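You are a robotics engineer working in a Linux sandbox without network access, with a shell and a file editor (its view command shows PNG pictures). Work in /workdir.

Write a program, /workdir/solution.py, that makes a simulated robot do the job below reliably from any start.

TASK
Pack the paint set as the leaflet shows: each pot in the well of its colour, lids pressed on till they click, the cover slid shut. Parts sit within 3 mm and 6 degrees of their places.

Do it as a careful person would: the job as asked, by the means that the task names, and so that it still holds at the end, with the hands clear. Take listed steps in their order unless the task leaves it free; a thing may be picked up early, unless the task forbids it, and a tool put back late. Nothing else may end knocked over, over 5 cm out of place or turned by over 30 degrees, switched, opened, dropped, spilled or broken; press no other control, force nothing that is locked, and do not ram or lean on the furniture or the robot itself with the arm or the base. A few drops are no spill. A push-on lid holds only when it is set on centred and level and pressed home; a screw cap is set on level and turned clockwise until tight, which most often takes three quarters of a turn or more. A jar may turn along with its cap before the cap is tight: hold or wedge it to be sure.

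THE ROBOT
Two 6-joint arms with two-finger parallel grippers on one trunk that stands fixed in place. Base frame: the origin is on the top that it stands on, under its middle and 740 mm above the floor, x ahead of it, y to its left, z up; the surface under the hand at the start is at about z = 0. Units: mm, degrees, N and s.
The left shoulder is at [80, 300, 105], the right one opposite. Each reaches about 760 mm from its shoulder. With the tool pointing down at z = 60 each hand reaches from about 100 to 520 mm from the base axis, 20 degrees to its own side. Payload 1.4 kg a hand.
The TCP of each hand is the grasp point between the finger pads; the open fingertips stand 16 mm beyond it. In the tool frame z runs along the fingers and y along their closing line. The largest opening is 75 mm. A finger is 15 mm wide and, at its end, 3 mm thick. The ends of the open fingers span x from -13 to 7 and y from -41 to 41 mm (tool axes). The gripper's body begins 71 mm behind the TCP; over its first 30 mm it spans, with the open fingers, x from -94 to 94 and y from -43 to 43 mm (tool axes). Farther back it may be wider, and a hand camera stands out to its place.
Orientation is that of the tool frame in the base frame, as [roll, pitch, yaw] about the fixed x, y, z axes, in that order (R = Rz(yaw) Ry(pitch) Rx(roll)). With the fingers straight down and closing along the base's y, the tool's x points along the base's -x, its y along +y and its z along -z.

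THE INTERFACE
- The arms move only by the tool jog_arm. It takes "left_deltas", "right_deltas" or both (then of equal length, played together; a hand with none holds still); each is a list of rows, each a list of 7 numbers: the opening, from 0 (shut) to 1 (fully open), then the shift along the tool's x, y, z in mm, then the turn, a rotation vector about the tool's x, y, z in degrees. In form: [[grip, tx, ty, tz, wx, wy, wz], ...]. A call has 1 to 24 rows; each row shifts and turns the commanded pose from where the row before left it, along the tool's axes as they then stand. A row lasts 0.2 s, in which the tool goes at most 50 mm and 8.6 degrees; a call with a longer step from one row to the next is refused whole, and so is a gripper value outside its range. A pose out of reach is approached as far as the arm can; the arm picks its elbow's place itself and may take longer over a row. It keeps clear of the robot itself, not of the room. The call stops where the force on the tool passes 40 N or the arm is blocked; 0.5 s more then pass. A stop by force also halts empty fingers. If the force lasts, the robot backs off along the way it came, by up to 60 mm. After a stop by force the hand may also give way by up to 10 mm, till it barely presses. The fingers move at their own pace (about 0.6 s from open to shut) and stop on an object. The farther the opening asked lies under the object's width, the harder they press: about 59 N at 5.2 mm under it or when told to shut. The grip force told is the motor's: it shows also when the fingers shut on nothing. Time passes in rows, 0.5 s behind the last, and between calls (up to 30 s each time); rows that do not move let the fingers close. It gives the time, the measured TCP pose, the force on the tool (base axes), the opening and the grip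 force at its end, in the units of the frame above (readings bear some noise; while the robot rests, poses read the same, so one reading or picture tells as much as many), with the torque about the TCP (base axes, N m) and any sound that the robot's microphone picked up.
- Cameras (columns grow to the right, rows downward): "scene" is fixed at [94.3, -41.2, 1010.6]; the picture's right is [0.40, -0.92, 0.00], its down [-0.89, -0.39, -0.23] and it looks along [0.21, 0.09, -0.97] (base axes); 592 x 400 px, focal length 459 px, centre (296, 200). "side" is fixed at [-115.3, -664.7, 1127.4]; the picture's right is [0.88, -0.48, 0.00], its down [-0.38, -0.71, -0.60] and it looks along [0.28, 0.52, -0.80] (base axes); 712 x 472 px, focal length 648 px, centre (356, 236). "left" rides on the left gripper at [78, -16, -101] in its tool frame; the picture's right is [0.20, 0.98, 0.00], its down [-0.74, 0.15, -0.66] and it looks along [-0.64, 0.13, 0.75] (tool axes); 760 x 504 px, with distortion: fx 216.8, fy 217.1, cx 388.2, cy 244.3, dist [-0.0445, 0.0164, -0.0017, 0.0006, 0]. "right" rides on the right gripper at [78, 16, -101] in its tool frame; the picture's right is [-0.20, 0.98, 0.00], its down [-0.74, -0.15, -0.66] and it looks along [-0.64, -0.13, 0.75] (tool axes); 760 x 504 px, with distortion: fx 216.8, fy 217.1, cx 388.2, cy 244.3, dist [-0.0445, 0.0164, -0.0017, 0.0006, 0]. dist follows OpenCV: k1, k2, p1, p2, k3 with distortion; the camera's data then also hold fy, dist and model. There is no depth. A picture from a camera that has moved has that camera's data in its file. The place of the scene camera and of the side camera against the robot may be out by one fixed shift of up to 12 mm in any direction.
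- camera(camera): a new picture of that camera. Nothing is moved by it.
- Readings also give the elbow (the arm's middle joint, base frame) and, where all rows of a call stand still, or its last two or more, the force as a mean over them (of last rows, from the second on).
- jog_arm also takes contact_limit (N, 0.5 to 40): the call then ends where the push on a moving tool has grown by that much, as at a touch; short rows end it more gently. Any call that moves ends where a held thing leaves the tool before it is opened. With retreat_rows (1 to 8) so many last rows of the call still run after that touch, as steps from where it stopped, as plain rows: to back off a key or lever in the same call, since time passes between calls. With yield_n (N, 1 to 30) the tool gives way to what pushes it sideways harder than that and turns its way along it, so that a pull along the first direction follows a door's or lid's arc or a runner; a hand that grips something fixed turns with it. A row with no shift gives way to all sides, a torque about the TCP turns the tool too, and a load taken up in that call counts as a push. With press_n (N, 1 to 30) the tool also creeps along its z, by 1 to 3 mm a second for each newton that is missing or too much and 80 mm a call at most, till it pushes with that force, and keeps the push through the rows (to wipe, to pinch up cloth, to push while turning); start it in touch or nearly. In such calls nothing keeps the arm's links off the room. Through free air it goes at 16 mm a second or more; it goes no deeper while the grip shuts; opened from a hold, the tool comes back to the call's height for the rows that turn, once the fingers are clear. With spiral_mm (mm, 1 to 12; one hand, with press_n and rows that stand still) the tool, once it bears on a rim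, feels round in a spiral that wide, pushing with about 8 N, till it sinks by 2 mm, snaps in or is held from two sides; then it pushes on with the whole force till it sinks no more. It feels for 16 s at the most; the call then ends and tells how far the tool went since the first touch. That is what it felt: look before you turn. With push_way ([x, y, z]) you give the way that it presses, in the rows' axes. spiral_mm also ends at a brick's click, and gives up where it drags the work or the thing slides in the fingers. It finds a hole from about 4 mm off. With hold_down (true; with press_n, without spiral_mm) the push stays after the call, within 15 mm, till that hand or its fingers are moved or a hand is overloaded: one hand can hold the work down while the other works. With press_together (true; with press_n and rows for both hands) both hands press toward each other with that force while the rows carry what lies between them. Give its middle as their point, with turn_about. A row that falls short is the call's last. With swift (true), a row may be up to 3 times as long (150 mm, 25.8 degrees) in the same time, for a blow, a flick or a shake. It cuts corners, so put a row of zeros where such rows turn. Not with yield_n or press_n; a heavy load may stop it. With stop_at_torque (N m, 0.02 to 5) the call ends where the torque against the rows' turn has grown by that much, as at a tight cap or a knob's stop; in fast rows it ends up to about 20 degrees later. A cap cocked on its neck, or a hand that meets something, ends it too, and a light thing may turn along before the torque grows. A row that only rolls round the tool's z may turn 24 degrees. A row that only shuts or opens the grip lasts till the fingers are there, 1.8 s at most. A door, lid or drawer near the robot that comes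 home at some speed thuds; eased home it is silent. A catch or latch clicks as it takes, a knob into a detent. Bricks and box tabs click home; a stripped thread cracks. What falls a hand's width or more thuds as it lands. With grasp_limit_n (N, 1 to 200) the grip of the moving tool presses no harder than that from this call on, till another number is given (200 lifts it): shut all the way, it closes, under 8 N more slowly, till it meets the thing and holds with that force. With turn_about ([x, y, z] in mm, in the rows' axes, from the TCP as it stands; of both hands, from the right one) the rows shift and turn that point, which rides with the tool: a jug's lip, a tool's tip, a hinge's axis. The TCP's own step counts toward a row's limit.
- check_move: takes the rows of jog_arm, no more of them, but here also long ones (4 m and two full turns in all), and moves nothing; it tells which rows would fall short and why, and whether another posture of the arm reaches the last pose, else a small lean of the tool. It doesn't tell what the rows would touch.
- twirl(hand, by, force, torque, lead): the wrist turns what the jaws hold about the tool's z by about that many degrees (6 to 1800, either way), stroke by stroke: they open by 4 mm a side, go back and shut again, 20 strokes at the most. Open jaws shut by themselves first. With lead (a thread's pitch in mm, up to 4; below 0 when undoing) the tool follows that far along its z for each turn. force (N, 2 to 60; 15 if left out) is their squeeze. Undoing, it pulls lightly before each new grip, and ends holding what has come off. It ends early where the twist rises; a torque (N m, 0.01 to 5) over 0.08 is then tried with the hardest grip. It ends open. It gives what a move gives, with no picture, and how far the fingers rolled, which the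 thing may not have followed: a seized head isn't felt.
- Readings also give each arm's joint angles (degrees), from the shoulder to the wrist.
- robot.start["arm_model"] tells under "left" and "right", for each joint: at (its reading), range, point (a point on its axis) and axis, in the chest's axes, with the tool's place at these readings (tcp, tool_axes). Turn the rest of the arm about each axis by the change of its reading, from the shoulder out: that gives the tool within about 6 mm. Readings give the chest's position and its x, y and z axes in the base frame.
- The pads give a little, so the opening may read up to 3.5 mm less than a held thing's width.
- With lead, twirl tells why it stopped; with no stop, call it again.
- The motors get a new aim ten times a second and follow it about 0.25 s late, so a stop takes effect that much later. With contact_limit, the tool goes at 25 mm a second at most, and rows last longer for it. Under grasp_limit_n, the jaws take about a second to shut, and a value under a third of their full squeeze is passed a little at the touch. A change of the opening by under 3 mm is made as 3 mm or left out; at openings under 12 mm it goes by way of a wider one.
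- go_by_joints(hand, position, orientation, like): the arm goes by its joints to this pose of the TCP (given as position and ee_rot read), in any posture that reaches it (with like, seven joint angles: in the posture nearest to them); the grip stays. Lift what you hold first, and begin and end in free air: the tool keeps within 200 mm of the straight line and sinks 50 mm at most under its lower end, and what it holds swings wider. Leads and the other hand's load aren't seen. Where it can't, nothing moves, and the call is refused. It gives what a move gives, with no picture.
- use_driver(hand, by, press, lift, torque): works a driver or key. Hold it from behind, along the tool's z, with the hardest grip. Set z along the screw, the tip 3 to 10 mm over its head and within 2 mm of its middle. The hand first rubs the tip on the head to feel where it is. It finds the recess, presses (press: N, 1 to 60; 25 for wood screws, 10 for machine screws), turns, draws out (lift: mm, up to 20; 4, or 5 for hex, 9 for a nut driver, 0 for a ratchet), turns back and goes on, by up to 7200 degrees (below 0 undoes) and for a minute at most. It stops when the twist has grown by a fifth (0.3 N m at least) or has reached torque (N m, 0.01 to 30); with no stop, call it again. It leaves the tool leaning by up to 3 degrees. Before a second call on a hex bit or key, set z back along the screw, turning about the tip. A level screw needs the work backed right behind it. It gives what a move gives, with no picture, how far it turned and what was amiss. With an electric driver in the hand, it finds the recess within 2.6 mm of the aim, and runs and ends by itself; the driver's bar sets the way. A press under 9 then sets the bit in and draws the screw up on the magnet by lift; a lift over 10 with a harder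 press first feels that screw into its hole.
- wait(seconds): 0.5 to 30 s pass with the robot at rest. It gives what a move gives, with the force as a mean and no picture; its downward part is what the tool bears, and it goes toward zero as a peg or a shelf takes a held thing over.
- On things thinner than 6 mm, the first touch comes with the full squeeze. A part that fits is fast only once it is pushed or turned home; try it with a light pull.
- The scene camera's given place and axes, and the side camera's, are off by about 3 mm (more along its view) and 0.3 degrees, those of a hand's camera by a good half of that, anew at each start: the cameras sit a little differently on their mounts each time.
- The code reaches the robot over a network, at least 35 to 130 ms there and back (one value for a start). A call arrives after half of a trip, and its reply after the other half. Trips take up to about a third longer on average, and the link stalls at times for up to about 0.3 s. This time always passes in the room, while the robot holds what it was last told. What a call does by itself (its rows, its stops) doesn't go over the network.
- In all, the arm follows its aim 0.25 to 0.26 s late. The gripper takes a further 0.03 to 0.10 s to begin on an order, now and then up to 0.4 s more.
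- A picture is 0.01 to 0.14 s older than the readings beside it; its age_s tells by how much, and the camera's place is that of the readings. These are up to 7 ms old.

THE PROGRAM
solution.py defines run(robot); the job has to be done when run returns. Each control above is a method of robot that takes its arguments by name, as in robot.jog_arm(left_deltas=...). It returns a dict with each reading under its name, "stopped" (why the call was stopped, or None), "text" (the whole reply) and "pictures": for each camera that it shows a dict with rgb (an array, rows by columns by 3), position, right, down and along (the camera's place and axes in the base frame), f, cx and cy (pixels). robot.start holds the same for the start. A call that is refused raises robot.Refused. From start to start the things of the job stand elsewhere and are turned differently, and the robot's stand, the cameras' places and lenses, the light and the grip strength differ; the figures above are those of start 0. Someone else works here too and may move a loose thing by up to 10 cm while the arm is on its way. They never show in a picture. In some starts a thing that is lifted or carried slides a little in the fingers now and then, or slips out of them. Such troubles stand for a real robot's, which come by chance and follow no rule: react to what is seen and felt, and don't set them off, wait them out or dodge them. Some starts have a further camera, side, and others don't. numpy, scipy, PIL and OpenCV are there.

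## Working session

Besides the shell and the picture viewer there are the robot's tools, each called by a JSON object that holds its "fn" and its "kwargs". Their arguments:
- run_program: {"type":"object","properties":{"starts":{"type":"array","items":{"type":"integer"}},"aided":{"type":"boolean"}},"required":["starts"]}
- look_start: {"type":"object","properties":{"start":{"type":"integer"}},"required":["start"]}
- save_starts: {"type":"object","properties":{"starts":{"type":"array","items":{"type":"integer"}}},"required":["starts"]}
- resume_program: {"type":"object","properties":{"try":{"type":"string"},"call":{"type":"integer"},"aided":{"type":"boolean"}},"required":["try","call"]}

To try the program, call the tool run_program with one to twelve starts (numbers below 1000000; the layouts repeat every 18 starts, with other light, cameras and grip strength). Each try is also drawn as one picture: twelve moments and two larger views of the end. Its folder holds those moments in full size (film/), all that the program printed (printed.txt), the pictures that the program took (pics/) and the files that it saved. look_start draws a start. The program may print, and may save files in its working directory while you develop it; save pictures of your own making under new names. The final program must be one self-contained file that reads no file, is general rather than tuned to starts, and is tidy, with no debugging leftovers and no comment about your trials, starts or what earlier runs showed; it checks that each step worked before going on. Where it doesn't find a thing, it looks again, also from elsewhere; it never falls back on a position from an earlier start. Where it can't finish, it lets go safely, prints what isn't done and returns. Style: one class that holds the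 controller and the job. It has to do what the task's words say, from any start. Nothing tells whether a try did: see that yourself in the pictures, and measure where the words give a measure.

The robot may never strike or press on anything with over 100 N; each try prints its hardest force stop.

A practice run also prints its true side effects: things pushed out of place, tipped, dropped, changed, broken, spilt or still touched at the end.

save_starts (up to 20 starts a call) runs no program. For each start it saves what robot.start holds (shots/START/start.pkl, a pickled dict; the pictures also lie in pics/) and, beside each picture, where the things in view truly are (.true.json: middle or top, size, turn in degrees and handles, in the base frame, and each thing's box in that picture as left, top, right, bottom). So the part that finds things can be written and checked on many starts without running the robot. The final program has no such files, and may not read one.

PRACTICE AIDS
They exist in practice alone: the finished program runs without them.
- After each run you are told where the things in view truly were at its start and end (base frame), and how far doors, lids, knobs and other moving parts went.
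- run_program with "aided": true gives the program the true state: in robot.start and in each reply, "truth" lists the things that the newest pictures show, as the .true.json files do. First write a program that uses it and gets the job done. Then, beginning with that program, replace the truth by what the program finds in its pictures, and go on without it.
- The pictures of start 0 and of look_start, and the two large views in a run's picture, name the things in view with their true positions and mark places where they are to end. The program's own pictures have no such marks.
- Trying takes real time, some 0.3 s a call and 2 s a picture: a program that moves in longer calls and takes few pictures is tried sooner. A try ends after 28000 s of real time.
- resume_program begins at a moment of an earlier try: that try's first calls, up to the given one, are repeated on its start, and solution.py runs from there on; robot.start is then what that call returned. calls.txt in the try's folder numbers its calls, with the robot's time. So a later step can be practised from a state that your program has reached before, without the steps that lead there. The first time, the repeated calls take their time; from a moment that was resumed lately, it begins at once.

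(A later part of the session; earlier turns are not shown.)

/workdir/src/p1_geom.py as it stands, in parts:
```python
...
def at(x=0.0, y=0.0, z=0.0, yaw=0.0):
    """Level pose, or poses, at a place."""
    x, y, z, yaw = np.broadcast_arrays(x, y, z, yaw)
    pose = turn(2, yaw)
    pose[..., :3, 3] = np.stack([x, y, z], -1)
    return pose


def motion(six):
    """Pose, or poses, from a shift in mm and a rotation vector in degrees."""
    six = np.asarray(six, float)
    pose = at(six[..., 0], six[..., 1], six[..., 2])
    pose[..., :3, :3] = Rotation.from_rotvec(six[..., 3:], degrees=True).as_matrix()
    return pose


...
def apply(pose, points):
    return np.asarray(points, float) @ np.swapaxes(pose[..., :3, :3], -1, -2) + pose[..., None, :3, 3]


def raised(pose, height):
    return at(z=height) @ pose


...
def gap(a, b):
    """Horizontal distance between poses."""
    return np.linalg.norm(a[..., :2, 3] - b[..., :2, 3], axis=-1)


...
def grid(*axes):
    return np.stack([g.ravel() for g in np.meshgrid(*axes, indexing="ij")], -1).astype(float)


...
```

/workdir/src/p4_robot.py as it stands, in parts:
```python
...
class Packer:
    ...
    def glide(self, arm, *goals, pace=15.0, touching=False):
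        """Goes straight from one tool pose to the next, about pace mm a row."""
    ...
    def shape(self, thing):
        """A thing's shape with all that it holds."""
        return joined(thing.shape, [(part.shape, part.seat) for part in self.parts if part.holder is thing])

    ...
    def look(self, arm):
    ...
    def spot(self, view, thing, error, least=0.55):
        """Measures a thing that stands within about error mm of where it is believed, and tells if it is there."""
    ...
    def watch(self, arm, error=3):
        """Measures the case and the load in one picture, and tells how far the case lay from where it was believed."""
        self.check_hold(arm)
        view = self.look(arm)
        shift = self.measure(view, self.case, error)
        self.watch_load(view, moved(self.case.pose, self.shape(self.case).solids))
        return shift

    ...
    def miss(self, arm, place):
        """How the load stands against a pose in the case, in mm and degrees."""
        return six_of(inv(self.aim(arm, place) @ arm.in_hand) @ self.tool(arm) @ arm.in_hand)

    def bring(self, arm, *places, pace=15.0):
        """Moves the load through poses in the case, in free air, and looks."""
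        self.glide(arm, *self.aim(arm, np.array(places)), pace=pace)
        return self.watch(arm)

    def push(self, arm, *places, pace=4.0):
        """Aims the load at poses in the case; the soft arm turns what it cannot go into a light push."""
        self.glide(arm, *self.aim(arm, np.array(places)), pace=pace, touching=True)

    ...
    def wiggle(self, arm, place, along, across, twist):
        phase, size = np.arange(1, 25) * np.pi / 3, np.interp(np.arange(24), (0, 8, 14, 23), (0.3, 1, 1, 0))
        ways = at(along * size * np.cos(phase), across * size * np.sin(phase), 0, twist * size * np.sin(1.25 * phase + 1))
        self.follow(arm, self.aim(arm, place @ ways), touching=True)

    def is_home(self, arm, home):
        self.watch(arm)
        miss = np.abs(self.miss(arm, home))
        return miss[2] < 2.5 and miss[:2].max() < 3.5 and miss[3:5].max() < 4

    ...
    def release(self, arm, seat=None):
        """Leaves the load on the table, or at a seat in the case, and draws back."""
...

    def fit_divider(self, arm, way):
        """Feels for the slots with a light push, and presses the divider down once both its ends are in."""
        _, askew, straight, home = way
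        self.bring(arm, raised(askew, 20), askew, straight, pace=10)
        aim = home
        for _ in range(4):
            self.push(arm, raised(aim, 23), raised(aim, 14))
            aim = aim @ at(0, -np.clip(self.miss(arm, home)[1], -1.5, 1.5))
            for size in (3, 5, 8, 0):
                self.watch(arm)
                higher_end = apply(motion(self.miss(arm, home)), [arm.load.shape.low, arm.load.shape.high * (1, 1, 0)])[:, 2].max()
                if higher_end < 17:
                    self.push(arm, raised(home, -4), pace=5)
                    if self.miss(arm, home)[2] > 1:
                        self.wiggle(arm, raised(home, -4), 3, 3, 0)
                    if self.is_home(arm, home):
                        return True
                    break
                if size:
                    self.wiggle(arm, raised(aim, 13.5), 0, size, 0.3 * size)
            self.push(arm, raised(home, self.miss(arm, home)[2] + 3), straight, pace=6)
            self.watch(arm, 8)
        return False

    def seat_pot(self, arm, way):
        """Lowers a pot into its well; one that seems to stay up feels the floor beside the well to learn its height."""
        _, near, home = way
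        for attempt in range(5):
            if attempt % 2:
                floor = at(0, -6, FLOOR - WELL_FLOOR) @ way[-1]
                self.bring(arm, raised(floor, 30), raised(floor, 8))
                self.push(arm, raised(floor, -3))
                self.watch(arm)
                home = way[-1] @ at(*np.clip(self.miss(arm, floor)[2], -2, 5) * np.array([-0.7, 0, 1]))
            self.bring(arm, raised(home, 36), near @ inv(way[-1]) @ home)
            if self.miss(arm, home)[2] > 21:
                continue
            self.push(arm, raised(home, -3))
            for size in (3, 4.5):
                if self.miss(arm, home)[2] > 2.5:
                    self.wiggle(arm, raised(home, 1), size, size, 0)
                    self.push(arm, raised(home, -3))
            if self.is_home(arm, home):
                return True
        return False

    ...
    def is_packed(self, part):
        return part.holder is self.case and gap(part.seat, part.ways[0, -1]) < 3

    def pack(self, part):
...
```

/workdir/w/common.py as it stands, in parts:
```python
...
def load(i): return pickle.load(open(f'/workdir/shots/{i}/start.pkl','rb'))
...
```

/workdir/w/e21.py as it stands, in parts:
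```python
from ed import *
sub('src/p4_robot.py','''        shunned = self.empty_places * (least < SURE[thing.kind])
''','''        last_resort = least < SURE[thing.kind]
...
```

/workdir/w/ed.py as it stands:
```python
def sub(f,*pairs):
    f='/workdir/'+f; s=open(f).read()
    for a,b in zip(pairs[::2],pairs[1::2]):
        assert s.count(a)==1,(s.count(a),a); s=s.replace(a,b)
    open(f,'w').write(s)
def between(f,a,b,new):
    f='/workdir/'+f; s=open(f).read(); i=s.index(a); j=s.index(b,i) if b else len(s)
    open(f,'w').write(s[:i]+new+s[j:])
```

```bash
cd /workdir/w; cat > e22.py <<'E'
from ed import *
between('src/p4_robot.py','    def fit_divider(self, arm, way):','    def seat_pot(self, arm, way):','''    def in_slots(self, arm, home):
        """Whether both ends of a divider have sunk into line with their slots, and it follows a light push."""
        self.watch(arm)
        ends = apply(motion(self.miss(arm, home)), grid((arm.load.shape.low[0], arm.load.shape.high[0]), [0], [0]))
        if ends[:, 2].max() > 15.5 or np.abs(ends[:, 1]).max() > 1.4:
            return False
        self.push(arm, raised(home, 6))
        return self.miss(arm, home)[2] < 10.5

    def fit_divider(self, arm, way):
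        """Feels for the slots with a light push; a divider that is pressed with only one end in would wedge."""
        _, askew, straight, home = way
        self.bring(arm, raised(askew, 20), askew, straight, pace=10)
        aim = home
        for _ in range(4):
            self.push(arm, raised(aim, 23), raised(aim, 14))
            aim = aim @ at(0, -np.clip(self.miss(arm, home)[1], -1.5, 1.5))
            for size in (3, 5, 8, 0):
                if self.in_slots(arm, home):
                    self.push(arm, raised(home, -4), pace=5)
                    if self.miss(arm, home)[2] > 1:
                        self.wiggle(arm, raised(home, -4), 3, 3, 0)
                    if self.is_home(arm, home):
                        return True
                    break
                if size:
                    self.wiggle(arm, raised(aim, 13.5), 0, size, 0.3 * size)
            sunk, tool = home @ motion(self.miss(arm, home)), self.tool(arm)
            self.push(arm, raised(home, self.miss(arm, home)[2] + 3), straight, pace=6)
            if not self.spot(self.look(arm), self.case, 8) and sunk[2, 3] < home[2, 3] + 13:
                self.glide(arm, tool, pace=4, touching=True)  # it is wedged, and the case has come up with it
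                self.release(arm, sunk)
                return False
            self.watch(arm, 8)
        return False

''')
sub('src/p4_robot.py','''        return part.holder is self.case and gap(part.seat, part.ways[0, -1]) < 3
''','''        return part.holder is self.case and np.linalg.norm((part.seat - part.ways[0, -1])[:3, 3]) < 3
''')
E
python e22.py; sed -n '/def in_slots/,/def seat_pot/p' ../src/p4_robot.py; cat ed.py; cat mk.sh; cat ../src/p1_geom.py | head -100
```

```text
    def in_slots(self, arm, home):
        """Whether both ends of a divider have sunk into line with their slots, and it follows a light push."""
        self.watch(arm)
        ends = apply(motion(self.miss(arm, home)), grid((arm.load.shape.low[0], arm.load.shape.high[0]), [0], [0]))
        if ends[:, 2].max() > 15.5 or np.abs(ends[:, 1]).max() > 1.4:
            return False
        self.push(arm, raised(home, 6))
        return self.miss(arm, home)[2] < 10.5

    def fit_divider(self, arm, way):
        """Feels for the slots with a light push; a divider that is pressed with only one end in would wedge."""
        _, askew, straight, home = way
        self.bring(arm, raised(askew, 20), askew, straight, pace=10)
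        aim = home
        for _ in range(4):
            self.push(arm, raised(aim, 23), raised(aim, 14))
            aim = aim @ at(0, -np.clip(self.miss(arm, home)[1], -1.5, 1.5))
            for size in (3, 5, 8, 0):
                if self.in_slots(arm, home):
                    self.push(arm, raised(home, -4), pace=5)
                    if self.miss(arm, home)[2] > 1:
                        self.wiggle(arm, raised(home, -4), 3, 3, 0)
                    if self.is_home(arm, home):
                        return True
                    break
                if size:
                    self.wiggle(arm, raised(aim, 13.5), 0, size, 0.3 * size)
            sunk, tool = home @ motion(self.miss(arm, home)), self.tool(arm)
            self.push(arm, raised(home, self.miss(arm, home)[2] + 3), straight, pace=6)
            if not self.spot(self.look(arm), self.case, 8) and sunk[2, 3] < home[2, 3] + 13:
                self.glide(arm, tool, pace=4, touching=True)  # it is wedged, and the case has come up with it
                self.release(arm, sunk)
                return False
            self.watch(arm, 8)
        return False

    def seat_pot(self, arm, way):
def sub(f,*pairs):
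    f='/workdir/'+f; s=open(f).read()
    for a,b in zip(pairs[::2],pairs[1::2]):
        assert s.count(a)==1,(s.count(a),a); s=s.replace(a,b)
    open(f,'w').write(s)
def between(f,a,b,new):
    f='/workdir/'+f; s=open(f).read(); i=s.index(a); j=s.index(b,i) if b else len(s)
    open(f,'w').write(s[:i]+new+s[j:])
#!/bin/sh
# mk.sh exp.py [run call]
cd /workdir; cat src/p[0-9]*.py w/dev3.py w/$1 > solution.py
if [ -n "$2" ]; then python - "$2" "$3" >> solution.py <<'P'
import sys,glob,pickle,base64
r=glob.glob('/workdir/runs/'+sys.argv[1]+'*')[0]; n=int(sys.argv[2])
print('STATE=(%d,%r)'%(n,base64.b64encode(pickle.load(open(r+'/log.pkl','rb'))['states'][n])))
P
fi
python -c "import ast;ast.parse(open('/workdir/solution.py').read())"


# ---------------------------------------------------------------- rigid motions

def turn(axis, degrees):
    """Rotation about axis 0, 1 or 2 as a 4 x 4 pose; an array of angles gives an array of poses."""
    angle = np.radians(degrees)
    i, j = (axis + 1) % 3, (axis + 2) % 3
    pose = np.tile(np.eye(4), np.shape(angle) + (1, 1))
    pose[..., i, i] = pose[..., j, j] = np.cos(angle)
    pose[..., j, i] = np.sin(angle)
    pose[..., i, j] = -np.sin(angle)
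    return pose


def at(x=0.0, y=0.0, z=0.0, yaw=0.0):
    """Level pose, or poses, at a place."""
    x, y, z, yaw = np.broadcast_arrays(x, y, z, yaw)
    pose = turn(2, yaw)
    pose[..., :3, 3] = np.stack([x, y, z], -1)
    return pose


def motion(six):
    """Pose, or poses, from a shift in mm and a rotation vector in degrees."""
    six = np.asarray(six, float)
    pose = at(six[..., 0], six[..., 1], six[..., 2])
    pose[..., :3, :3] = Rotation.from_rotvec(six[..., 3:], degrees=True).as_matrix()
    return pose


def six_of(pose):
    return np.concatenate([pose[..., :3, 3], Rotation.from_matrix(pose[..., :3, :3]).as_rotvec(degrees=True)], -1)


def inv(pose):
    return np.linalg.inv(pose)


def apply(pose, points):
    return np.asarray(points, float) @ np.swapaxes(pose[..., :3, :3], -1, -2) + pose[..., None, :3, 3]


def raised(pose, height):
    return at(z=height) @ pose


def spread_of(*sigmas):
    """Covariance of a pose from its uncertainty along and about three axes."""
    return np.diag(np.square(np.array(sigmas, float)))


def spread_at(pose, spread):
    """The same uncertainty, told for a frame that is fixed at pose in the first one."""
    rates = six_of(inv(pose) @ motion(np.eye(6) * 0.01) @ pose).T / 0.01
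    return rates @ spread @ rates.T


def yaw_of(pose):
    return np.degrees(np.arctan2(pose[..., 1, 0], pose[..., 0, 0]))


def tilt_of(pose):
    return np.degrees(np.arccos(np.clip(pose[..., 2, 2], -1, 1)))


def levelled(pose, z=0.0):
    return at(pose[0, 3], pose[1, 3], z, yaw_of(pose))


def gap(a, b):
    """Horizontal distance between poses."""
    return np.linalg.norm(a[..., :2, 3] - b[..., :2, 3], axis=-1)


def wrap(degrees):
    return (degrees + 180) % 360 - 180


def grid(*axes):
    return np.stack([g.ravel() for g in np.meshgrid(*axes, indexing="ij")], -1).astype(float)


# ---------------------------------------------------------------- arm kinematics

DOWN = np.diag([-1.0, 1.0, -1.0, 1.0])


def hold_at(x, y, z, heading, lean):
    """Tool pose that has its pads on a point; the camera looks along heading and the fingers lean that way."""
    return at(x, y, z, heading) @ DOWN @ turn(1, -np.asarray(lean, float)) @ at(z=-10)


def read_pose(reply, name):
    pose = at(*reply[name + "_position"])
    pose[:3, :3] = Rotation.from_euler("xyz", reply[name + "_ee_rot"], degrees=True).as_matrix()
    return pose


def arm_links(start, name):
```

```bash
cd /workdir/w; cat > e23.py <<'E'
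from ed import *
between('src/p4_robot.py','            sunk, tool = home @ motion','            self.watch(arm, 8)\n        return False\n\n    def seat_pot','''            height, tool = self.miss(arm, home)[2], self.tool(arm)
            self.push(arm, raised(home, height + 3), straight, pace=6)
            if height < 13 and not self.spot(self.look(arm), self.case, 8):  # it is wedged and has lifted the case
                self.glide(arm, tool, pace=4, touching=True)
                self.release(arm, raised(home, height))
                return False
''')
E
python e23.py; sh mk.sh none.py
```

```text
(no output)
```

{"fn": "run_program", "kwargs": {"starts": [137,140,145,147,148,149,150,151,152,153,154,155]}}

```text
start 137: the program ran to its end; ended at 635 s after 391 calls; force stops 0; side effects: none; picture: runs/042_start137/film.png
truly, at the start (base frame, mm): paint case middle [308.0, -130.0, 26.0], turned -92.0 degrees; long divider middle [300.0, 112.0, 14.0], turned 0.0 degrees; short divider middle [300.0, 77.0, 14.0], turned 0.0 degrees; short divider middle [300.0, 42.0, 14.0], turned 0.0 degrees; short divider middle [300.0, 7.0, 14.0], turned 0.0 degrees; paint pot middle [199.0, -341.0, 16.0], turned -161.0 degrees; paint pot middle [429.0, -27.0, 16.0], turned 36.0 degrees; paint pot middle [418.0, -216.0, 16.0], turned 72.0 degrees; paint pot middle [310.0, -464.0, 16.0], turned 125.0 degrees; chunky brush middle [314.0, -285.0, 6.0], turned 29.0 degrees; sliding cover middle [152.0, -463.0, 10.0], turned -3.0 degrees; pot lid middle [442.0, -140.0, 6.0], turned 16.0 degrees; pot lid middle [130.0, -189.0, 6.0], turned 134.0 degrees; pot lid middle [123.0, -2.0, 6.0], turned -55.0 degrees; pot lid middle [428.0, -440.0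, 6.0], turned 42.0 degrees; roof plate middle [325.0, 305.0, 15.0], turned -90.0 degrees
truly, at the end (base frame, mm): paint case middle [307.0, -127.0, 26.0], turned -93.0 degrees; long divider middle [291.0, -126.0, 21.0], turned -93.0 degrees; short divider middle [308.0, -84.0, 21.0], turned -3.0 degrees; short divider middle [307.0, -127.0, 21.0], turned -3.0 degrees; short divider middle [305.0, -170.0, 21.0], turned -3.0 degrees; paint pot middle [330.0, -63.0, 20.0], turned -15.0 degrees; paint pot middle [328.0, -106.0, 20.0], turned 92.0 degrees; paint pot middle [326.0, -149.0, 20.0], turned 144.0 degrees; paint pot middle [324.0, -193.0, 20.0], turned -121.0 degrees; chunky brush middle [270.0, -125.0, 29.0], turned -93.0 degrees; sliding cover middle [307.0, -128.0, 54.0], turned -93.0 degrees; pot lid middle [330.0, -63.0, 35.0], turned 74.0 degrees; pot lid middle [326.0, -149.0, 35.0], turned -153.0 degrees; pot lid middle [324.0, -193.0, 35.0], turned -43.0 degrees; pot lid middle [328.0, -106.0, 35.0], turned 145.0 degrees; large raindrop piece middle [247.0, -705.0, 141.0], turned -105.0 degrees
353 cover: the cover cannot be brought over its place
391 The paint set is packed.
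391 real 937

start 140: the program ran to its end; ended at 555 s after 344 calls; force stops 0; side effects: none; picture: runs/042_start140/film.png
truly, at the start (base frame, mm): paint case middle [296.0, -247.0, 26.0], turned -89.0 degrees; long divider middle [300.0, 12.0, 14.0], turned 0.0 degrees; short divider middle [300.0, -23.0, 14.0], turned 0.0 degrees; short divider middle [300.0, -58.0, 14.0], turned 0.0 degrees; short divider middle [300.0, -93.0, 14.0], turned 0.0 degrees; paint pot middle [123.0, -526.0, 16.0], turned 76.0 degrees; paint pot middle [424.0, -176.0, 16.0], turned -169.0 degrees; paint pot middle [131.0, -401.0, 16.0], turned 7.0 degrees; paint pot middle [245.0, -391.0, 16.0], turned 179.0 degrees; chunky brush middle [118.0, -127.0, 6.0], turned -112.0 degrees; sliding cover middle [386.0, -612.0, 10.0], turned -77.0 degrees; pot lid middle [141.0, -306.0, 6.0], turned 113.0 degrees; pot lid middle [132.0, -184.0, 6.0], turned -63.0 degrees; pot lid middle [329.0, -436.0, 6.0], turned -47.0 degrees; pot lid middle [409.0, -268.0, 6.0], turned 24.0 degrees; roof plate middle [325.0, 205.0, 15.0], turned -90.0 degrees
truly, at the end (base frame, mm): paint case middle [294.0, -247.0, 26.0], turned -87.0 degrees; long divider middle [278.0, -248.0, 21.0], turned 93.0 degrees; short divider middle [292.0, -204.0, 21.0], turned 3.0 degrees; short divider middle [294.0, -247.0, 21.0], turned 3.0 degrees; short divider middle [297.0, -290.0, 21.0], turned 3.0 degrees; paint pot middle [314.0, -225.0, 20.0], turned -95.0 degrees; paint pot middle [316.0, -267.0, 20.0], turned -80.0 degrees; paint pot middle [318.0, -311.0, 20.0], turned -58.0 degrees; chunky brush middle [257.0, -249.0, 29.0], turned -87.0 degrees; sliding cover middle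 [295.0, -248.0, 54.0], turned -87.0 degrees; pot lid middle [318.0, -311.0, 35.0], turned -95.0 degrees; pot lid middle [316.0, -267.0, 35.0], turned 15.0 degrees; pot lid middle [312.0, -181.0, 35.0], turned -89.0 degrees; pot lid middle [314.0, -225.0, 35.0], turned 118.0 degrees; large raindrop piece middle [247.0, -805.0, 141.0], turned -105.0 degrees; cap bead middle [187.0, 360.0, 9.0], turned -90.0 degrees
344 The paint set is packed.
344 real 872

start 145: the program ran to its end; ended at 610 s after 358 calls; force stops 0; side effects: none; picture: runs/042_start145/film.png
truly, at the start (base frame, mm): paint case middle [405.0, -131.0, 26.0], turned -76.0 degrees; long divider middle [300.0, 112.0, 14.0], turned 0.0 degrees; short divider middle [300.0, 77.0, 14.0], turned 0.0 degrees; short divider middle [300.0, 42.0, 14.0], turned 0.0 degrees; short divider middle [300.0, 7.0, 14.0], turned 0.0 degrees; paint pot middle [198.0, -289.0, 16.0], turned -5.0 degrees; paint pot middle [472.0, -283.0, 16.0], turned 24.0 degrees; paint pot middle [471.0, -453.0, 16.0], turned 55.0 degrees; paint pot middle [119.0, -156.0, 16.0], turned 31.0 degrees; chunky brush middle [260.0, -144.0, 6.0], turned 112.0 degrees; sliding cover middle [182.0, -515.0, 10.0], turned -66.0 degrees; pot lid middle [278.0, -290.0, 6.0], turned -139.0 degrees; pot lid middle [145.0, -223.0, 6.0], turned 53.0 degrees; pot lid middle [515.0, -372.0, 6.0], turned 60.0 degrees; pot lid middle [363.0, -367.0, 6.0], turned 88.0 degrees; roof plate middle [325.0, 305.0, 15.0], turned -90.0 degrees
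truly, at the end (base frame, mm): paint case middle [404.0, -130.0, 26.0], turned -76.0 degrees; long divider middle [388.0, -134.0, 21.0], turned -76.0 degrees; short divider middle [393.0, -88.0, 21.0], turned 14.0 degrees; short divider middle [403.0, -130.0, 21.0], turned 14.0 degrees; short divider middle [414.0, -172.0, 21.0], turned 14.0 degrees; paint pot middle [408.0, -62.0, 20.0], turned -50.0 degrees; paint pot middle [418.0, -104.0, 20.0], turned 126.0 degrees; paint pot middle [429.0, -145.0, 20.0], turned 158.0 degrees; paint pot middle [438.0, -187.0, 20.0], turned 89.0 degrees; chunky brush middle [367.0, -138.0, 29.0], turned -76.0 degrees; sliding cover middle [404.0, -131.0, 54.0], turned -76.0 degrees; pot lid middle [418.0, -104.0, 35.0], turned -20.0 degrees; pot lid middle [408.0, -62.0, 35.0], turned -23.0 degrees; pot lid middle [438.0, -187.0, 35.0], turned 179.0 degrees; pot lid middle [429.0, -145.0, 35.0], turned -168.0 degrees; large raindrop piece middle [247.0, -705.0, 141.0], turned -105.0 degrees
358 The paint set is packed.
358 real 923

start 147: the program ran to its end; ended at 708 s after 413 calls; force stops 0; side effects: none; picture: runs/042_start147/film.png
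truly, at the start (base frame, mm): paint case middle [353.0, 33.0, 26.0], turned -12.0 degrees; long divider middle [300.0, 312.0, 14.0], turned 0.0 degrees; short divider middle [300.0, 277.0, 14.0], turned 0.0 degrees; short divider middle [300.0, 242.0, 14.0], turned 0.0 degrees; short divider middle [300.0, 207.0, 14.0], turned 0.0 degrees; paint pot middle [205.0, -143.0, 16.0], turned -36.0 degrees; paint pot middle [550.0, -218.0, 16.0], turned 151.0 degrees; paint pot middle [202.0, -70.0, 16.0], turned 116.0 degrees; paint pot middle [93.0, -64.0, 16.0], turned -150.0 degrees; chunky brush middle [147.0, 190.0, 6.0], turned -109.0 degrees; sliding cover middle [271.0, -346.0, 10.0], turned -3.0 degrees; pot lid middle [244.0, -198.0, 6.0], turned 82.0 degrees; pot lid middle [397.0, -121.0, 6.0], turned 144.0 degrees; pot lid middle [327.0, -139.0, 6.0], turned -156.0 degrees; pot lid middle [420.0, -197.0, 6.0], turned 144.0 degrees; umbrella piece middle [363.0, -506.0, 141.0], turned -70.0 degrees
truly, at the end (base frame, mm): paint case middle [365.0, 27.0, 26.0], turned -59.0 degrees; long divider middle [351.0, 19.0, 21.0], turned -59.0 degrees; short divider middle [342.0, 64.0, 21.0], turned 31.0 degrees; short divider middle [364.0, 27.0, 21.0], turned 31.0 degrees; short divider middle [386.0, -10.0, 21.0], turned 31.0 degrees; paint pot middle [349.0, 92.0, 20.0], turned -16.0 degrees; paint pot middle [371.0, 56.0, 20.0], turned -119.0 degrees; paint pot middle [393.0, 19.0, 20.0], turned 125.0 degrees; paint pot middle [415.0, -17.0, 20.0], turned -57.0 degrees; chunky brush middle [332.0, 8.0, 29.0], turned -59.0 degrees; sliding cover middle [366.0, 26.0, 54.0], turned 121.0 degrees; pot lid middle [349.0, 92.0, 35.0], turned 97.0 degrees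; pot lid middle [393.0, 19.0, 35.0], turned -155.0 degrees; pot lid middle [415.0, -17.0, 35.0], turned -81.0 degrees; pot lid middle [371.0, 56.0, 35.0], turned -125.0 degrees; large raindrop piece middle [247.0, -505.0, 141.0], turned -105.0 degrees
413 The paint set is packed.
413 real 1010

start 148: the program ran to its end; ended at 716 s after 437 calls; force stops 0; side effects: none; picture: runs/042_start148/film.png
truly, at the start (base frame, mm): paint case middle [391.0, 25.0, 26.0], turned -154.0 degrees; long divider middle [300.0, 312.0, 14.0], turned 0.0 degrees; short divider middle [300.0, 277.0, 14.0], turned 0.0 degrees; short divider middle [300.0, 242.0, 14.0], turned 0.0 degrees; short divider middle [300.0, 207.0, 14.0], turned 0.0 degrees; paint pot middle [430.0, -252.0, 16.0], turned -174.0 degrees; paint pot middle [54.0, -138.0, 16.0], turned -14.0 degrees; paint pot middle [122.0, -63.0, 16.0], turned 40.0 degrees; paint pot middle [453.0, -126.0, 16.0], turned -20.0 degrees; chunky brush middle [91.0, 177.0, 6.0], turned -168.0 degrees; sliding cover middle [306.0, -292.0, 10.0], turned 93.0 degrees; pot lid middle [70.0, 130.0, 6.0], turned 4.0 degrees; pot lid middle [379.0, -154.0, 6.0], turned 122.0 degrees; pot lid middle [214.0, -128.0, 6.0], turned -140.0 degrees; pot lid middle [212.0, -65.0, 6.0], turned -75.0 degrees; umbrella piece middle [363.0, -506.0, 141.0], turned -70.0 degrees
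truly, at the end (base frame, mm): paint case middle [391.0, 28.0, 26.0], turned -155.0 degrees; long divider middle [384.0, 42.0, 21.0], turned 25.0 degrees; short divider middle [430.0, 47.0, 21.0], turned -65.0 degrees; short divider middle [390.0, 28.0, 21.0], turned -65.0 degrees; short divider middle [352.0, 10.0, 21.0], turned -65.0 degrees; paint pot middle [458.0, 38.0, 20.0], turned -145.0 degrees; paint pot middle [419.0, 19.0, 20.0], turned -48.0 degrees; paint pot middle [381.0, 1.0, 20.0], turned -7.0 degrees; chunky brush middle [376.0, 62.0, 29.0], turned -155.0 degrees; sliding cover middle [389.0, 27.0, 54.0], turned -155.0 degrees; pot lid middle [342.0, -18.0, 35.0], turned -1.0 degrees; pot lid middle [381.0, 1.0, 35.0], turned -160.0 degrees; pot lid middle [458.0, 38.0, 35.0], turned -17.0 degrees; large raindrop piece middle [247.0, -505.0, 141.0], turned -105.0 degrees; umbrella piece middle [254.0, -591.0, 141.0], turned -81.0 degrees; cap bead middle [187.0, 660.0, 9.0], turned -90.0 degrees
280 lid of the red pot: a place is out of the left arm's reach
313 lid of the red pot: the lid of the red pot does not go into its place
437 The paint set is packed.
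437 real 1061

start 149: the program ran to its end; ended at 645 s after 388 calls; force stops 0; side effects: none; picture: runs/042_start149/film.png
truly, at the start (base frame, mm): paint case middle [392.0, -42.0, 26.0], turned 7.0 degrees; long divider middle [300.0, 212.0, 14.0], turned 0.0 degrees; short divider middle [300.0, 177.0, 14.0], turned 0.0 degrees; short divider middle [300.0, 142.0, 14.0], turned 0.0 degrees; short divider middle [300.0, 107.0, 14.0], turned 0.0 degrees; paint pot middle [230.0, -191.0, 16.0], turned 133.0 degrees; paint pot middle [411.0, -167.0, 16.0], turned 44.0 degrees; paint pot middle [307.0, -171.0, 16.0], turned -164.0 degrees; paint pot middle [303.0, -263.0, 16.0], turned 172.0 degrees; chunky brush middle [126.0, -43.0, 6.0], turned -123.0 degrees; sliding cover middle [310.0, -429.0, 10.0], turned -7.0 degrees; pot lid middle [240.0, -1.0, 6.0], turned -15.0 degrees; pot lid middle [403.0, 80.0, 6.0], turned -8.0 degrees; pot lid middle [182.0, -257.0, 6.0], turned 34.0 degrees; pot lid middle [464.0, -284.0, 6.0], turned -27.0 degrees; roof plate middle [325.0, 405.0, 15.0], turned -90.0 degrees
truly, at the end (base frame, mm): paint case middle [386.0, -22.0, 26.0], turned -90.0 degrees; long divider middle [369.0, -22.0, 21.0], turned -90.0 degrees; short divider middle [385.0, 21.0, 21.0], turned 0.0 degrees; short divider middle [386.0, -22.0, 21.0], turned 0.0 degrees; short divider middle [386.0, -65.0, 21.0], turned 0.0 degrees; paint pot middle [405.0, 42.0, 20.0], turned 154.0 degrees; paint pot middle [406.0, 0.0, 20.0], turned 115.0 degrees; paint pot middle [406.0, -43.0, 20.0], turned -106.0 degrees; paint pot middle [406.0, -86.0, 20.0], turned -114.0 degrees; chunky brush middle [349.0, -22.0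, 29.0], turned -89.0 degrees; sliding cover middle [386.0, -24.0, 54.0], turned 90.0 degrees; pot lid middle [406.0, -43.0, 35.0], turned 29.0 degrees; pot lid middle [405.0, 42.0, 35.0], turned -52.0 degrees; pot lid middle [406.0, -86.0, 35.0], turned 123.0 degrees; pot lid middle [406.0, 0.0, 35.0], turned 62.0 degrees; large raindrop piece middle [247.0, -605.0, 141.0], turned -105.0 degrees
388 The paint set is packed.
388 real 966

start 150: the program ran to its end; ended at 560 s after 348 calls; force stops 0; side effects: none; picture: runs/042_start150/film.png
truly, at the start (base frame, mm): paint case middle [288.0, -302.0, 26.0], turned -91.0 degrees; long divider middle [300.0, -38.0, 14.0], turned 0.0 degrees; short divider middle [300.0, -73.0, 14.0], turned 0.0 degrees; short divider middle [300.0, -108.0, 14.0], turned 0.0 degrees; short divider middle [300.0, -143.0, 14.0], turned 0.0 degrees; paint pot middle [479.0, -265.0, 16.0], turned -109.0 degrees; paint pot middle [147.0, -170.0, 16.0], turned -117.0 degrees; paint pot middle [404.0, -336.0, 16.0], turned 164.0 degrees; paint pot middle [473.0, -417.0, 16.0], turned 148.0 degrees; chunky brush middle [245.0, -469.0, 6.0], turned -3.0 degrees; sliding cover middle [265.0, -677.0, 10.0], turned -13.0 degrees; pot lid middle [131.0, -420.0, 6.0], turned -77.0 degrees; pot lid middle [415.0, -223.0, 6.0], turned 128.0 degrees; pot lid middle [558.0, -533.0, 6.0], turned 134.0 degrees; pot lid middle [311.0, -541.0, 6.0], turned 79.0 degrees; night light base middle [300.0, 335.0, 9.0], turned -90.0 degrees
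truly, at the end (base frame, mm): paint case middle [287.0, -303.0, 26.0], turned -91.0 degrees; long divider middle [271.0, -303.0, 21.0], turned 89.0 degrees; short divider middle [288.0, -260.0, 21.0], turned -1.0 degrees; short divider middle [287.0, -303.0, 21.0], turned -1.0 degrees; short divider middle [286.0, -346.0, 21.0], turned -1.0 degrees; paint pot middle [309.0, -238.0, 20.0], turned -22.0 degrees; paint pot middle [308.0, -282.0, 20.0], turned -46.0 degrees; paint pot middle [307.0, -324.0, 20.0], turned 69.0 degrees; paint pot middle [307.0, -368.0, 20.0], turned 77.0 degrees; chunky brush middle [250.0, -303.0, 29.0], turned -91.0 degrees; sliding cover middle [288.0, -304.0, 54.0], turned 89.0 degrees; pot lid middle [309.0, -238.0, 35.0], turned 37.0 degrees; pot lid middle [307.0, -324.0, 35.0], turned -167.0 degrees; pot lid middle [308.0, -282.0, 35.0], turned -147.0 degrees; large raindrop piece middle [247.0, -855.0, 141.0], turned -105.0 degrees; cap bead middle [187.0, 310.0, 9.0], turned -90.0 degrees
275 lid of the blue pot: the lid of the blue pot is not where it was
348 The paint set is packed.
348 real 892

start 151: the program ran to its end; ended at 479 s after 320 calls; force stops 0; side effects: none; picture: runs/042_start151/film.png
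truly, at the start (base frame, mm): paint case middle [296.0, -389.0, 26.0], turned -88.0 degrees; long divider middle [300.0, -88.0, 14.0], turned 0.0 degrees; short divider middle [300.0, -123.0, 14.0], turned 0.0 degrees; short divider middle [300.0, -158.0, 14.0], turned 0.0 degrees; short divider middle [300.0, -193.0, 14.0], turned 0.0 degrees; paint pot middle [415.0, -632.0, 16.0], turned 151.0 degrees; paint pot middle [470.0, -435.0, 16.0], turned 89.0 degrees; paint pot middle [193.0, -473.0, 16.0], turned 17.0 degrees; paint pot middle [296.0, -558.0, 16.0], turned 103.0 degrees; chunky brush middle [411.0, -374.0, 6.0], turned 92.0 degrees; sliding cover middle [231.0, -741.0, 10.0], turned 9.0 degrees; pot lid middle [476.0, -271.0, 6.0], turned 14.0 degrees; pot lid middle [78.0, -573.0, 6.0], turned -56.0 degrees; pot lid middle [479.0, -369.0, 6.0], turned 88.0 degrees; pot lid middle [433.0, -522.0, 6.0], turned 130.0 degrees; night light base middle [300.0, 285.0, 9.0], turned -90.0 degrees
truly, at the end (base frame, mm): paint case middle [297.0, -389.0, 26.0], turned -88.0 degrees; long divider middle [280.0, -390.0, 21.0], turned -88.0 degrees; short divider middle [294.0, -346.0, 21.0], turned 2.0 degrees; short divider middle [296.0, -390.0, 21.0], turned 2.0 degrees; short divider middle [298.0, -433.0, 21.0], turned 2.0 degrees; paint pot middle [314.0, -325.0, 20.0], turned 109.0 degrees; paint pot middle [315.0, -367.0, 20.0], turned 18.0 degrees; paint pot middle [317.0, -410.0, 20.0], turned 10.0 degrees; paint pot middle [319.0, -452.0, 20.0], turned 64.0 degrees; chunky brush middle [259.0, -390.0, 29.0], turned -87.0 degrees; sliding cover middle [297.0, -391.0, 54.0], turned 92.0 degrees; pot lid middle [315.0, -367.0, 35.0], turned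 -73.0 degrees; pot lid middle [319.0, -452.0, 35.0], turned -53.0 degrees; pot lid middle [314.0, -325.0, 35.0], turned 16.0 degrees; pot lid middle [317.0, -410.0, 35.0], turned 73.0 degrees
320 The paint set is packed.
320 real 786

start 152: the program ran to its end; ended at 603 s after 386 calls; force stops 0; side effects: none; picture: runs/042_start152/film.png
truly, at the start (base frame, mm): paint case middle [286.0, -56.0, 26.0], turned -101.0 degrees; long divider middle [300.0, 212.0, 14.0], turned 0.0 degrees; short divider middle [300.0, 177.0, 14.0], turned 0.0 degrees; short divider middle [300.0, 142.0, 14.0], turned 0.0 degrees; short divider middle [300.0, 107.0, 14.0], turned 0.0 degrees; paint pot middle [102.0, -99.0, 16.0], turned -176.0 degrees; paint pot middle [412.0, -121.0, 16.0], turned 178.0 degrees; paint pot middle [417.0, 4.0, 16.0], turned -148.0 degrees; paint pot middle [195.0, -209.0, 16.0], turned 85.0 degrees; chunky brush middle [468.0, -132.0, 6.0], turned 95.0 degrees; sliding cover middle [428.0, -420.0, 10.0], turned -74.0 degrees; pot lid middle [374.0, -207.0, 6.0], turned 65.0 degrees; pot lid middle [114.0, -205.0, 6.0], turned 104.0 degrees; pot lid middle [291.0, -296.0, 6.0], turned 172.0 degrees; pot lid middle [365.0, -267.0, 6.0], turned -111.0 degrees; roof plate middle [325.0, 405.0, 15.0], turned -90.0 degrees
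truly, at the end (base frame, mm): paint case middle [286.0, -53.0, 26.0], turned -101.0 degrees; long divider middle [270.0, -50.0, 21.0], turned -100.0 degrees; short divider middle [293.0, -11.0, 21.0], turned -11.0 degrees; short divider middle [285.0, -53.0, 21.0], turned -10.0 degrees; short divider middle [278.0, -95.0, 21.0], turned -11.0 degrees; paint pot middle [318.0, 7.0, 20.0], turned 174.0 degrees; paint pot middle [310.0, -35.0, 20.0], turned -131.0 degrees; paint pot middle [302.0, -78.0, 20.0], turned -115.0 degrees; paint pot middle [294.0, -120.0, 20.0], turned 160.0 degrees; chunky brush middle [249.0, -47.0, 29.0], turned -100.0 degrees; sliding cover middle [285.0, -55.0, 54.0], turned -101.0 degrees; pot lid middle [318.0, 7.0, 35.0], turned 130.0 degrees; pot lid middle [310.0, -35.0, 35.0], turned 94.0 degrees; pot lid middle [302.0, -78.0, 35.0], turned -109.0 degrees; pot lid middle [294.0, -120.0, 35.0], turned -32.0 degrees; large raindrop piece middle [247.0, -605.0, 141.0], turned -105.0 degrees
386 The paint set is packed.
386 real 927

start 153: the program ran to its end; ended at 574 s after 363 calls; force stops 0; side effects: none; picture: runs/042_start153/film.png
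truly, at the start (base frame, mm): paint case middle [293.0, -87.0, 26.0], turned -91.0 degrees; long divider middle [300.0, 212.0, 14.0], turned 0.0 degrees; short divider middle [300.0, 177.0, 14.0], turned 0.0 degrees; short divider middle [300.0, 142.0, 14.0], turned 0.0 degrees; short divider middle [300.0, 107.0, 14.0], turned 0.0 degrees; paint pot middle [111.0, -25.0, 16.0], turned 14.0 degrees; paint pot middle [324.0, -258.0, 16.0], turned 109.0 degrees; paint pot middle [397.0, -219.0, 16.0], turned -114.0 degrees; paint pot middle [153.0, 44.0, 16.0], turned 166.0 degrees; chunky brush middle [449.0, 78.0, 6.0], turned -76.0 degrees; sliding cover middle [243.0, -443.0, 10.0], turned -177.0 degrees; pot lid middle [409.0, -120.0, 6.0], turned -149.0 degrees; pot lid middle [58.0, -153.0, 6.0], turned 119.0 degrees; pot lid middle [455.0, -291.0, 6.0], turned -112.0 degrees; pot lid middle [134.0, -124.0, 6.0], turned -34.0 degrees; roof plate middle [325.0, 405.0, 15.0], turned -90.0 degrees
truly, at the end (base frame, mm): paint case middle [290.0, -84.0, 26.0], turned -90.0 degrees; long divider middle [274.0, -84.0, 21.0], turned -90.0 degrees; short divider middle [290.0, -41.0, 21.0], turned 0.0 degrees; short divider middle [290.0, -84.0, 21.0], turned 0.0 degrees; short divider middle [289.0, -127.0, 21.0], turned 0.0 degrees; paint pot middle [311.0, -20.0, 20.0], turned 0.0 degrees; paint pot middle [311.0, -62.0, 20.0], turned -180.0 degrees; paint pot middle [310.0, -106.0, 20.0], turned -42.0 degrees; paint pot middle [310.0, -149.0, 20.0], turned 174.0 degrees; chunky brush middle [253.0, -84.0, 29.0], turned -90.0 degrees; sliding cover middle [290.0, -85.0, 54.0], turned -90.0 degrees; pot lid middle [310.0, -149.0, 35.0], turned -90.0 degrees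; pot lid middle [311.0, -62.0, 35.0], turned 148.0 degrees; pot lid middle [310.0, -106.0, 35.0], turned -24.0 degrees; pot lid middle [311.0, -20.0, 35.0], turned -48.0 degrees; large raindrop piece middle [247.0, -605.0, 141.0], turned -105.0 degrees
363 The paint set is packed.
363 real 883

start 154: the program ran to its end; ended at 590 s after 373 calls; force stops 0; side effects: none; picture: runs/042_start154/film.png
truly, at the start (base frame, mm): paint case middle [365.0, -35.0, 26.0], turned -104.0 degrees; long divider middle [300.0, 212.0, 14.0], turned 0.0 degrees; short divider middle [300.0, 177.0, 14.0], turned 0.0 degrees; short divider middle [300.0, 142.0, 14.0], turned 0.0 degrees; short divider middle [300.0, 107.0, 14.0], turned 0.0 degrees; paint pot middle [413.0, -212.0, 16.0], turned -71.0 degrees; paint pot middle [244.0, -96.0, 16.0], turned 160.0 degrees; paint pot middle [136.0, 68.0, 16.0], turned -16.0 degrees; paint pot middle [268.0, -207.0, 16.0], turned 83.0 degrees; chunky brush middle [130.0, -40.0, 8.0], turned -175.0 degrees; sliding cover middle [328.0, -345.0, 10.0], turned -85.0 degrees; pot lid middle [172.0, -267.0, 6.0], turned -105.0 degrees; pot lid middle [7.0, -112.0, 6.0], turned 44.0 degrees; pot lid middle [382.0, -484.0, 6.0], turned 65.0 degrees; pot lid middle [209.0, -194.0, 6.0], turned 177.0 degrees; roof plate middle [325.0, 405.0, 15.0], turned -90.0 degrees
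truly, at the end (base frame, mm): paint case middle [362.0, -32.0, 26.0], turned -103.0 degrees; long divider middle [347.0, -29.0, 21.0], turned -103.0 degrees; short divider middle [372.0, 10.0, 21.0], turned -13.0 degrees; short divider middle [362.0, -32.0, 21.0], turned -13.0 degrees; short divider middle [353.0, -74.0, 21.0], turned -13.0 degrees; paint pot middle [397.0, 26.0, 20.0], turned -3.0 degrees; paint pot middle [387.0, -15.0, 20.0], turned -139.0 degrees; paint pot middle [378.0, -58.0, 20.0], turned -17.0 degrees; paint pot middle [368.0, -99.0, 20.0], turned 132.0 degrees; chunky brush middle [326.0, -25.0, 29.0], turned -103.0 degrees; sliding cover middle [362.0, -34.0, 54.0], turned -103.0 degrees; pot lid middle [368.0, -99.0, 35.0], turned 17.0 degrees; pot lid middle [387.0, -15.0, 35.0], turned 46.0 degrees; pot lid middle [378.0, -58.0, 35.0], turned 142.0 degrees; pot lid middle [397.0, 26.0, 35.0], turned -121.0 degrees; large raindrop piece middle [247.0, -605.0, 141.0], turned -105.0 degrees
373 The paint set is packed.
373 real 938

start 155: the program ran to its end; ended at 876 s after 437 calls; force stops 0; side effects: none; picture: runs/042_start155/film.png
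truly, at the start (base frame, mm): paint case middle [308.0, -130.0, 26.0], turned -92.0 degrees; long divider middle [300.0, 112.0, 14.0], turned 0.0 degrees; short divider middle [300.0, 77.0, 14.0], turned 0.0 degrees; short divider middle [300.0, 42.0, 14.0], turned 0.0 degrees; short divider middle [300.0, 7.0, 14.0], turned 0.0 degrees; paint pot middle [199.0, -341.0, 16.0], turned -161.0 degrees; paint pot middle [429.0, -27.0, 16.0], turned 36.0 degrees; paint pot middle [418.0, -216.0, 16.0], turned 72.0 degrees; paint pot middle [310.0, -464.0, 16.0], turned 125.0 degrees; chunky brush middle [314.0, -285.0, 6.0], turned 29.0 degrees; sliding cover middle [152.0, -463.0, 10.0], turned -3.0 degrees; pot lid middle [442.0, -140.0, 6.0], turned 16.0 degrees; pot lid middle [130.0, -189.0, 6.0], turned 134.0 degrees; pot lid middle [123.0, -2.0, 6.0], turned -55.0 degrees; pot lid middle [428.0, -440.0, 6.0], turned 42.0 degrees; roof plate middle [325.0, 305.0, 15.0], turned -90.0 degrees
truly, at the end (base frame, mm): paint case middle [306.0, -130.0, 26.0], turned -91.0 degrees; long divider middle [289.0, -129.0, 21.0], turned -91.0 degrees; short divider middle [307.0, -87.0, 21.0], turned -2.0 degrees; short divider middle [306.0, -130.0, 21.0], turned -1.0 degrees; short divider middle [305.0, -173.0, 21.0], turned -1.0 degrees; paint pot middle [328.0, -65.0, 20.0], turned -17.0 degrees; paint pot middle [326.0, -108.0, 20.0], turned 93.0 degrees; paint pot middle [325.0, -152.0, 20.0], turned 145.0 degrees; paint pot middle [324.0, -196.0, 20.0], turned -119.0 degrees; chunky brush middle [269.0, -129.0, 29.0], turned -91.0 degrees; sliding cover middle [306.0, -131.0, 54.0], turned -91.0 degrees; pot lid middle [328.0, -65.0, 35.0], turned 75.0 degrees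; pot lid middle [324.0, -196.0, 35.0], turned -154.0 degrees; pot lid middle [326.0, -108.0, 35.0], turned -58.0 degrees; pot lid middle [325.0, -152.0, 35.0], turned 146.0 degrees; large raindrop piece middle [247.0, -705.0, 141.0], turned -105.0 degrees
399 cover: the cover cannot be brought over its place
437 The paint set is packed.
437 real 1171
```

```bash
cd /workdir; for s in 137 155; do r=runs/042_start$s; echo == $r; sed -n '/# mark cover/,$p' $r/dev.txt | cut -c1-170 | head -24; done; echo; grep -n "locate" runs/042_start155/dev.txt | head -60 | cut -c1-100 | awk '{printf "%s | ", $0} NR%3==0{print ""}'
```

```text
== runs/042_start137
344 # mark cover
344 == cover right lean 0 hold 0 val 0.58 from [ 146 -466    0  177] goal None case [ 303 -128    0  -92]
347   spot cover OK 282 0.95 [ 0.3 -1.3  2.2  0.7 -0.7  0.1] z 2.2
349   spot cover OK 268 0.81 [-1.   0.8 -0.4  0.3 -0.2  0.4] z 1.8
353   load 183 0.83 [-1.1  2.1 -2.1 15.1  2.1  0.4] SLIDk2 [ 0. 58. 59.] w 13.3
353 >> cover: the cover cannot be brought over its place
361 == cover right lean 12 hold 0 val 0.87 from [ 166 -509    0  105] goal None case [ 303 -128    0  -92]
364   spot cover OK 288 0.93 [ 0.5 -1.   2.2 -1.2 -0.7 -0.3] z 2.2
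366   spot cover OK 275 0.92 [-0.5  1.1  0.2 -0.1 -0.   0.3] z 2.3
370   load 245 0.94 [ 0.5  0.1  0.8 -0.1 -0.4 -0.2] k0 [0. 1. 1.] w 13.3
372   watch [167.2  -0.9  22.4  -0.3   0.5  -0.1] case 739 0.82 1.0 | load 245 0.93 [-0.2 -0.   0.   0.1  0.   0.1] k0 [0. 0. 0.] w 13.3 trim [ 1.1 -0.5  1. ]
374   watch [168.2  -3.2  13.2  -5.3   0.8   0.4] case 770 0.83 0.9 | load 245 0.95 [-0.3 -0.   0.   0.   0.   0.1] k0 [0. 0. 0.] w 13.3 trim [ 0.7 -0.3  1.2]
375   push [167.5   0.    0.3  -0.4  -0.4  -0. ] F [2.6, -2.1, 0.7]
376   watch [167.6   0.2   0.6  -0.4   0.   -0.3] case 693 0.8 1.4 | load 246 0.94 [-0.4  0.  -0.   0.1  0.2  0.1] k0 [0. 0. 0.] w 13.3 trim [ 0.7 -0.3  1.2]
377   push [121.7   0.8   0.6  -0.2  -0.5  -0.1] F [-3.7, -1.5, -0.1]
378   watch cover [121.7   0.2   0.3  -0.2  -0.2  -0.1] True | load 207 0.93 [-0.9  0.  -0.1  0.2  0.6  0. ] k0 [0. 0. 0.] w 13.3
381   push [126.8   1.1   1.8   0.1  -0.    0.1] F [-0.4, 0.3, -2.2]
382   push [51.1 -0.2  0.2 -0.3 -0.1 -0.4] F [-1.6, -2.8, -0.2]
383   watch cover [50.9 -0.3  0.7 -0.2 -0.1  0.1] True | load 152 0.9 [-0.7  0.8  0.8  0.3  0.2  0.3] k0 [0. 2. 2.] w 21.1
384   push [-0.4 -0.5  0.1 -0.8 -1.1 -0.1] F [-1.1, -4.5, -1.0]
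385   watch cover [-0.1  0.8 -0.8 -0.5 -0.7 -0.4] True | load 86 0.94 [-0.7  1.8  0.3  0.3  0.7  0. ] k0 [0. 5. 5.] w 21.4
391 >> The paint set is packed.
391 >> real 937
== runs/042_start155
390 # mark cover
390 == cover right lean 0 hold 0 val 0.58 from [ 147 -467    0  177] goal None case [ 301 -132    0  -91]
393   spot cover OK 283 0.94 [ 1.2 -2.2  1.9  0.7 -0.8 -0.1] z 1.9
395   spot cover OK 269 0.76 [-0.6  0.7  0.   0.3 -0.1  0.4] z 1.9
399   load 183 0.91 [-0.4  2.7 -2.4 14.6  2.1  0.6] SLIDk3 [ 0. 56. 76.] w 13.3
399 >> cover: the cover cannot be brought over its place
407 == cover right lean 12 hold 0 val 0.87 from [ 165 -509    0  105] goal None case [ 301 -132    0  -91]
410   spot cover OK 288 0.94 [ 0.2 -0.7  2.2 -1.3 -0.7 -0.1] z 2.2
412   spot cover OK 275 0.92 [ 0.4  0.9  0.2 -0.1 -0.   0.2] z 2.5
416   load 247 0.93 [ 0.6  0.   0.1 -0.2 -0.4  0.1] k0 [0. 0. 0.] w 13.3
418   watch [169.5  -1.5  20.5  -0.8   0.3   0.2] case 765 0.86 0.5 | load 246 0.92 [-0.3  0.  -0.   0.1 -0.1  0. ] k0 [ 0.  0. -0.] w 13.3 trim [ 1.1 -0.1  2.3]
420   watch [167.8  -2.5  13.7  -5.3   1.    0.1] case 788 0.84 0.6 | load 245 0.95 [-0.2  0.  -0.   0.1 -0.   0. ] k0 [ 0. -0.  0.] w 13.3 trim [ 0.7 -0.2  2.3]
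421   push [166.7  -0.7   1.3  -0.8  -0.4  -0. ] F [3.8, -1.9, 0.9]
422   watch [166.4  -1.3   1.3  -0.7  -0.1  -0.2] case 726 0.82 0.9 | load 239 0.94 [-0.3 -0.  -0.   0.1  0.1  0.1] k0 [0. 0. 0.] w 13.3 trim [ 0.7 -0.2  2.3]
423   push [121.2   0.6   1.4  -0.4  -0.5  -0.2] F [-3.9, -2.2, -0.3]
424   watch cover [121.9   0.2   0.7  -0.5  -0.2  -0.1] True | load 207 0.92 [-0.7  0.1 -0.1  0.3  0.5 -0. ] k0 [0. 1. 1.] w 13.3
427   push [126.8   0.1   0.9   0.1  -0.    0.1] F [2.4, 0.7, 1.3]
428   push [49.7 -0.   1.5 -0.4 -0.2 -0.3] F [1.8, -1.6, 0.6]
429   watch cover [48.6 -0.3  0.6 -0.2 -0.2 -0. ] True | load 151 0.91 [-1.  -0.1 -0.2  0.3  0.2  0.4] k0 [0. 1. 1.] w 21.2
430   push [-0.9  0.9  0.9 -0.5 -1.2 -0.1] F [-2.7, -4.7, -0.8]
431   watch cover [ 0.   1.  -0.4 -0.5 -0.7 -0.5] True | load 87 0.9 [-0.9 -0.3 -1.4  0.2  1.   0. ] k0 [0. 3. 3.] w 21.2
437 >> The paint set is packed.
437 >> real 1171

1:7   locate rack 1 0.8 None | 2:9   locate rack 3 0.8 None | 3:12   locate rack 4 0.8 None | 
4:14   locate rack 6 0.8 None | 5:17   locate rack 7 0.8 None | 6:19   locate rack 9 0.8 None | 
7:24   locate rack 10 0.8 None | 8:26   locate rack 12 0.8 None | 9:31   locate rack 13 0.8 None | 
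10:33   locate rack 15 0.8 None | 11:38   locate rack 16 0.8 None | 12:40   locate rack 18 0.8 None | 
13:43   locate rack 19 0.8 None | 14:45   locate rack 21 0.8 None | 15:50   locate rack 22 0.8 None | 
16:52   locate rack 24 0.8 None | 17:57   locate rack 25 0.8 None | 18:59   locate rack 27 0.8 None | 
19:64   locate rack 28 0.8 [298 102   0   0] | 20:64   locate case 28 0.7 [ 307 -140    0  -92] | 21:64   locate cover 28 0.85 [ 149 -476    0  177] | 
22:64   locate red pot 28 0.72 [ 196 -355    0    0] | 23:64   locate yellow pot 28 0.72 [424 -36   0   0] | 24:64   locate green pot 28 0.72 [ 415 -226    0    0] | 
25:64   locate blue pot 28 0.72 [ 308 -476    0    0] | 26:64   locate brush 28 0.86 [ 311 -296    0   29] | 27:64   locate lid of the red pot 28 0.89 [ 438 -151    0    0] | 
28:64   locate lid of the yellow pot 28 0.89 [118 -13   0   0] | 29:64   locate lid of the green pot 28 0.89 [ 425 -453    0    0] | 30:64   locate lid of the blue pot 28 0.89 [ 125 -201    0    0] | 
37:92   locate case 1 0.7 [ 307 -140    0  -92] | 
```

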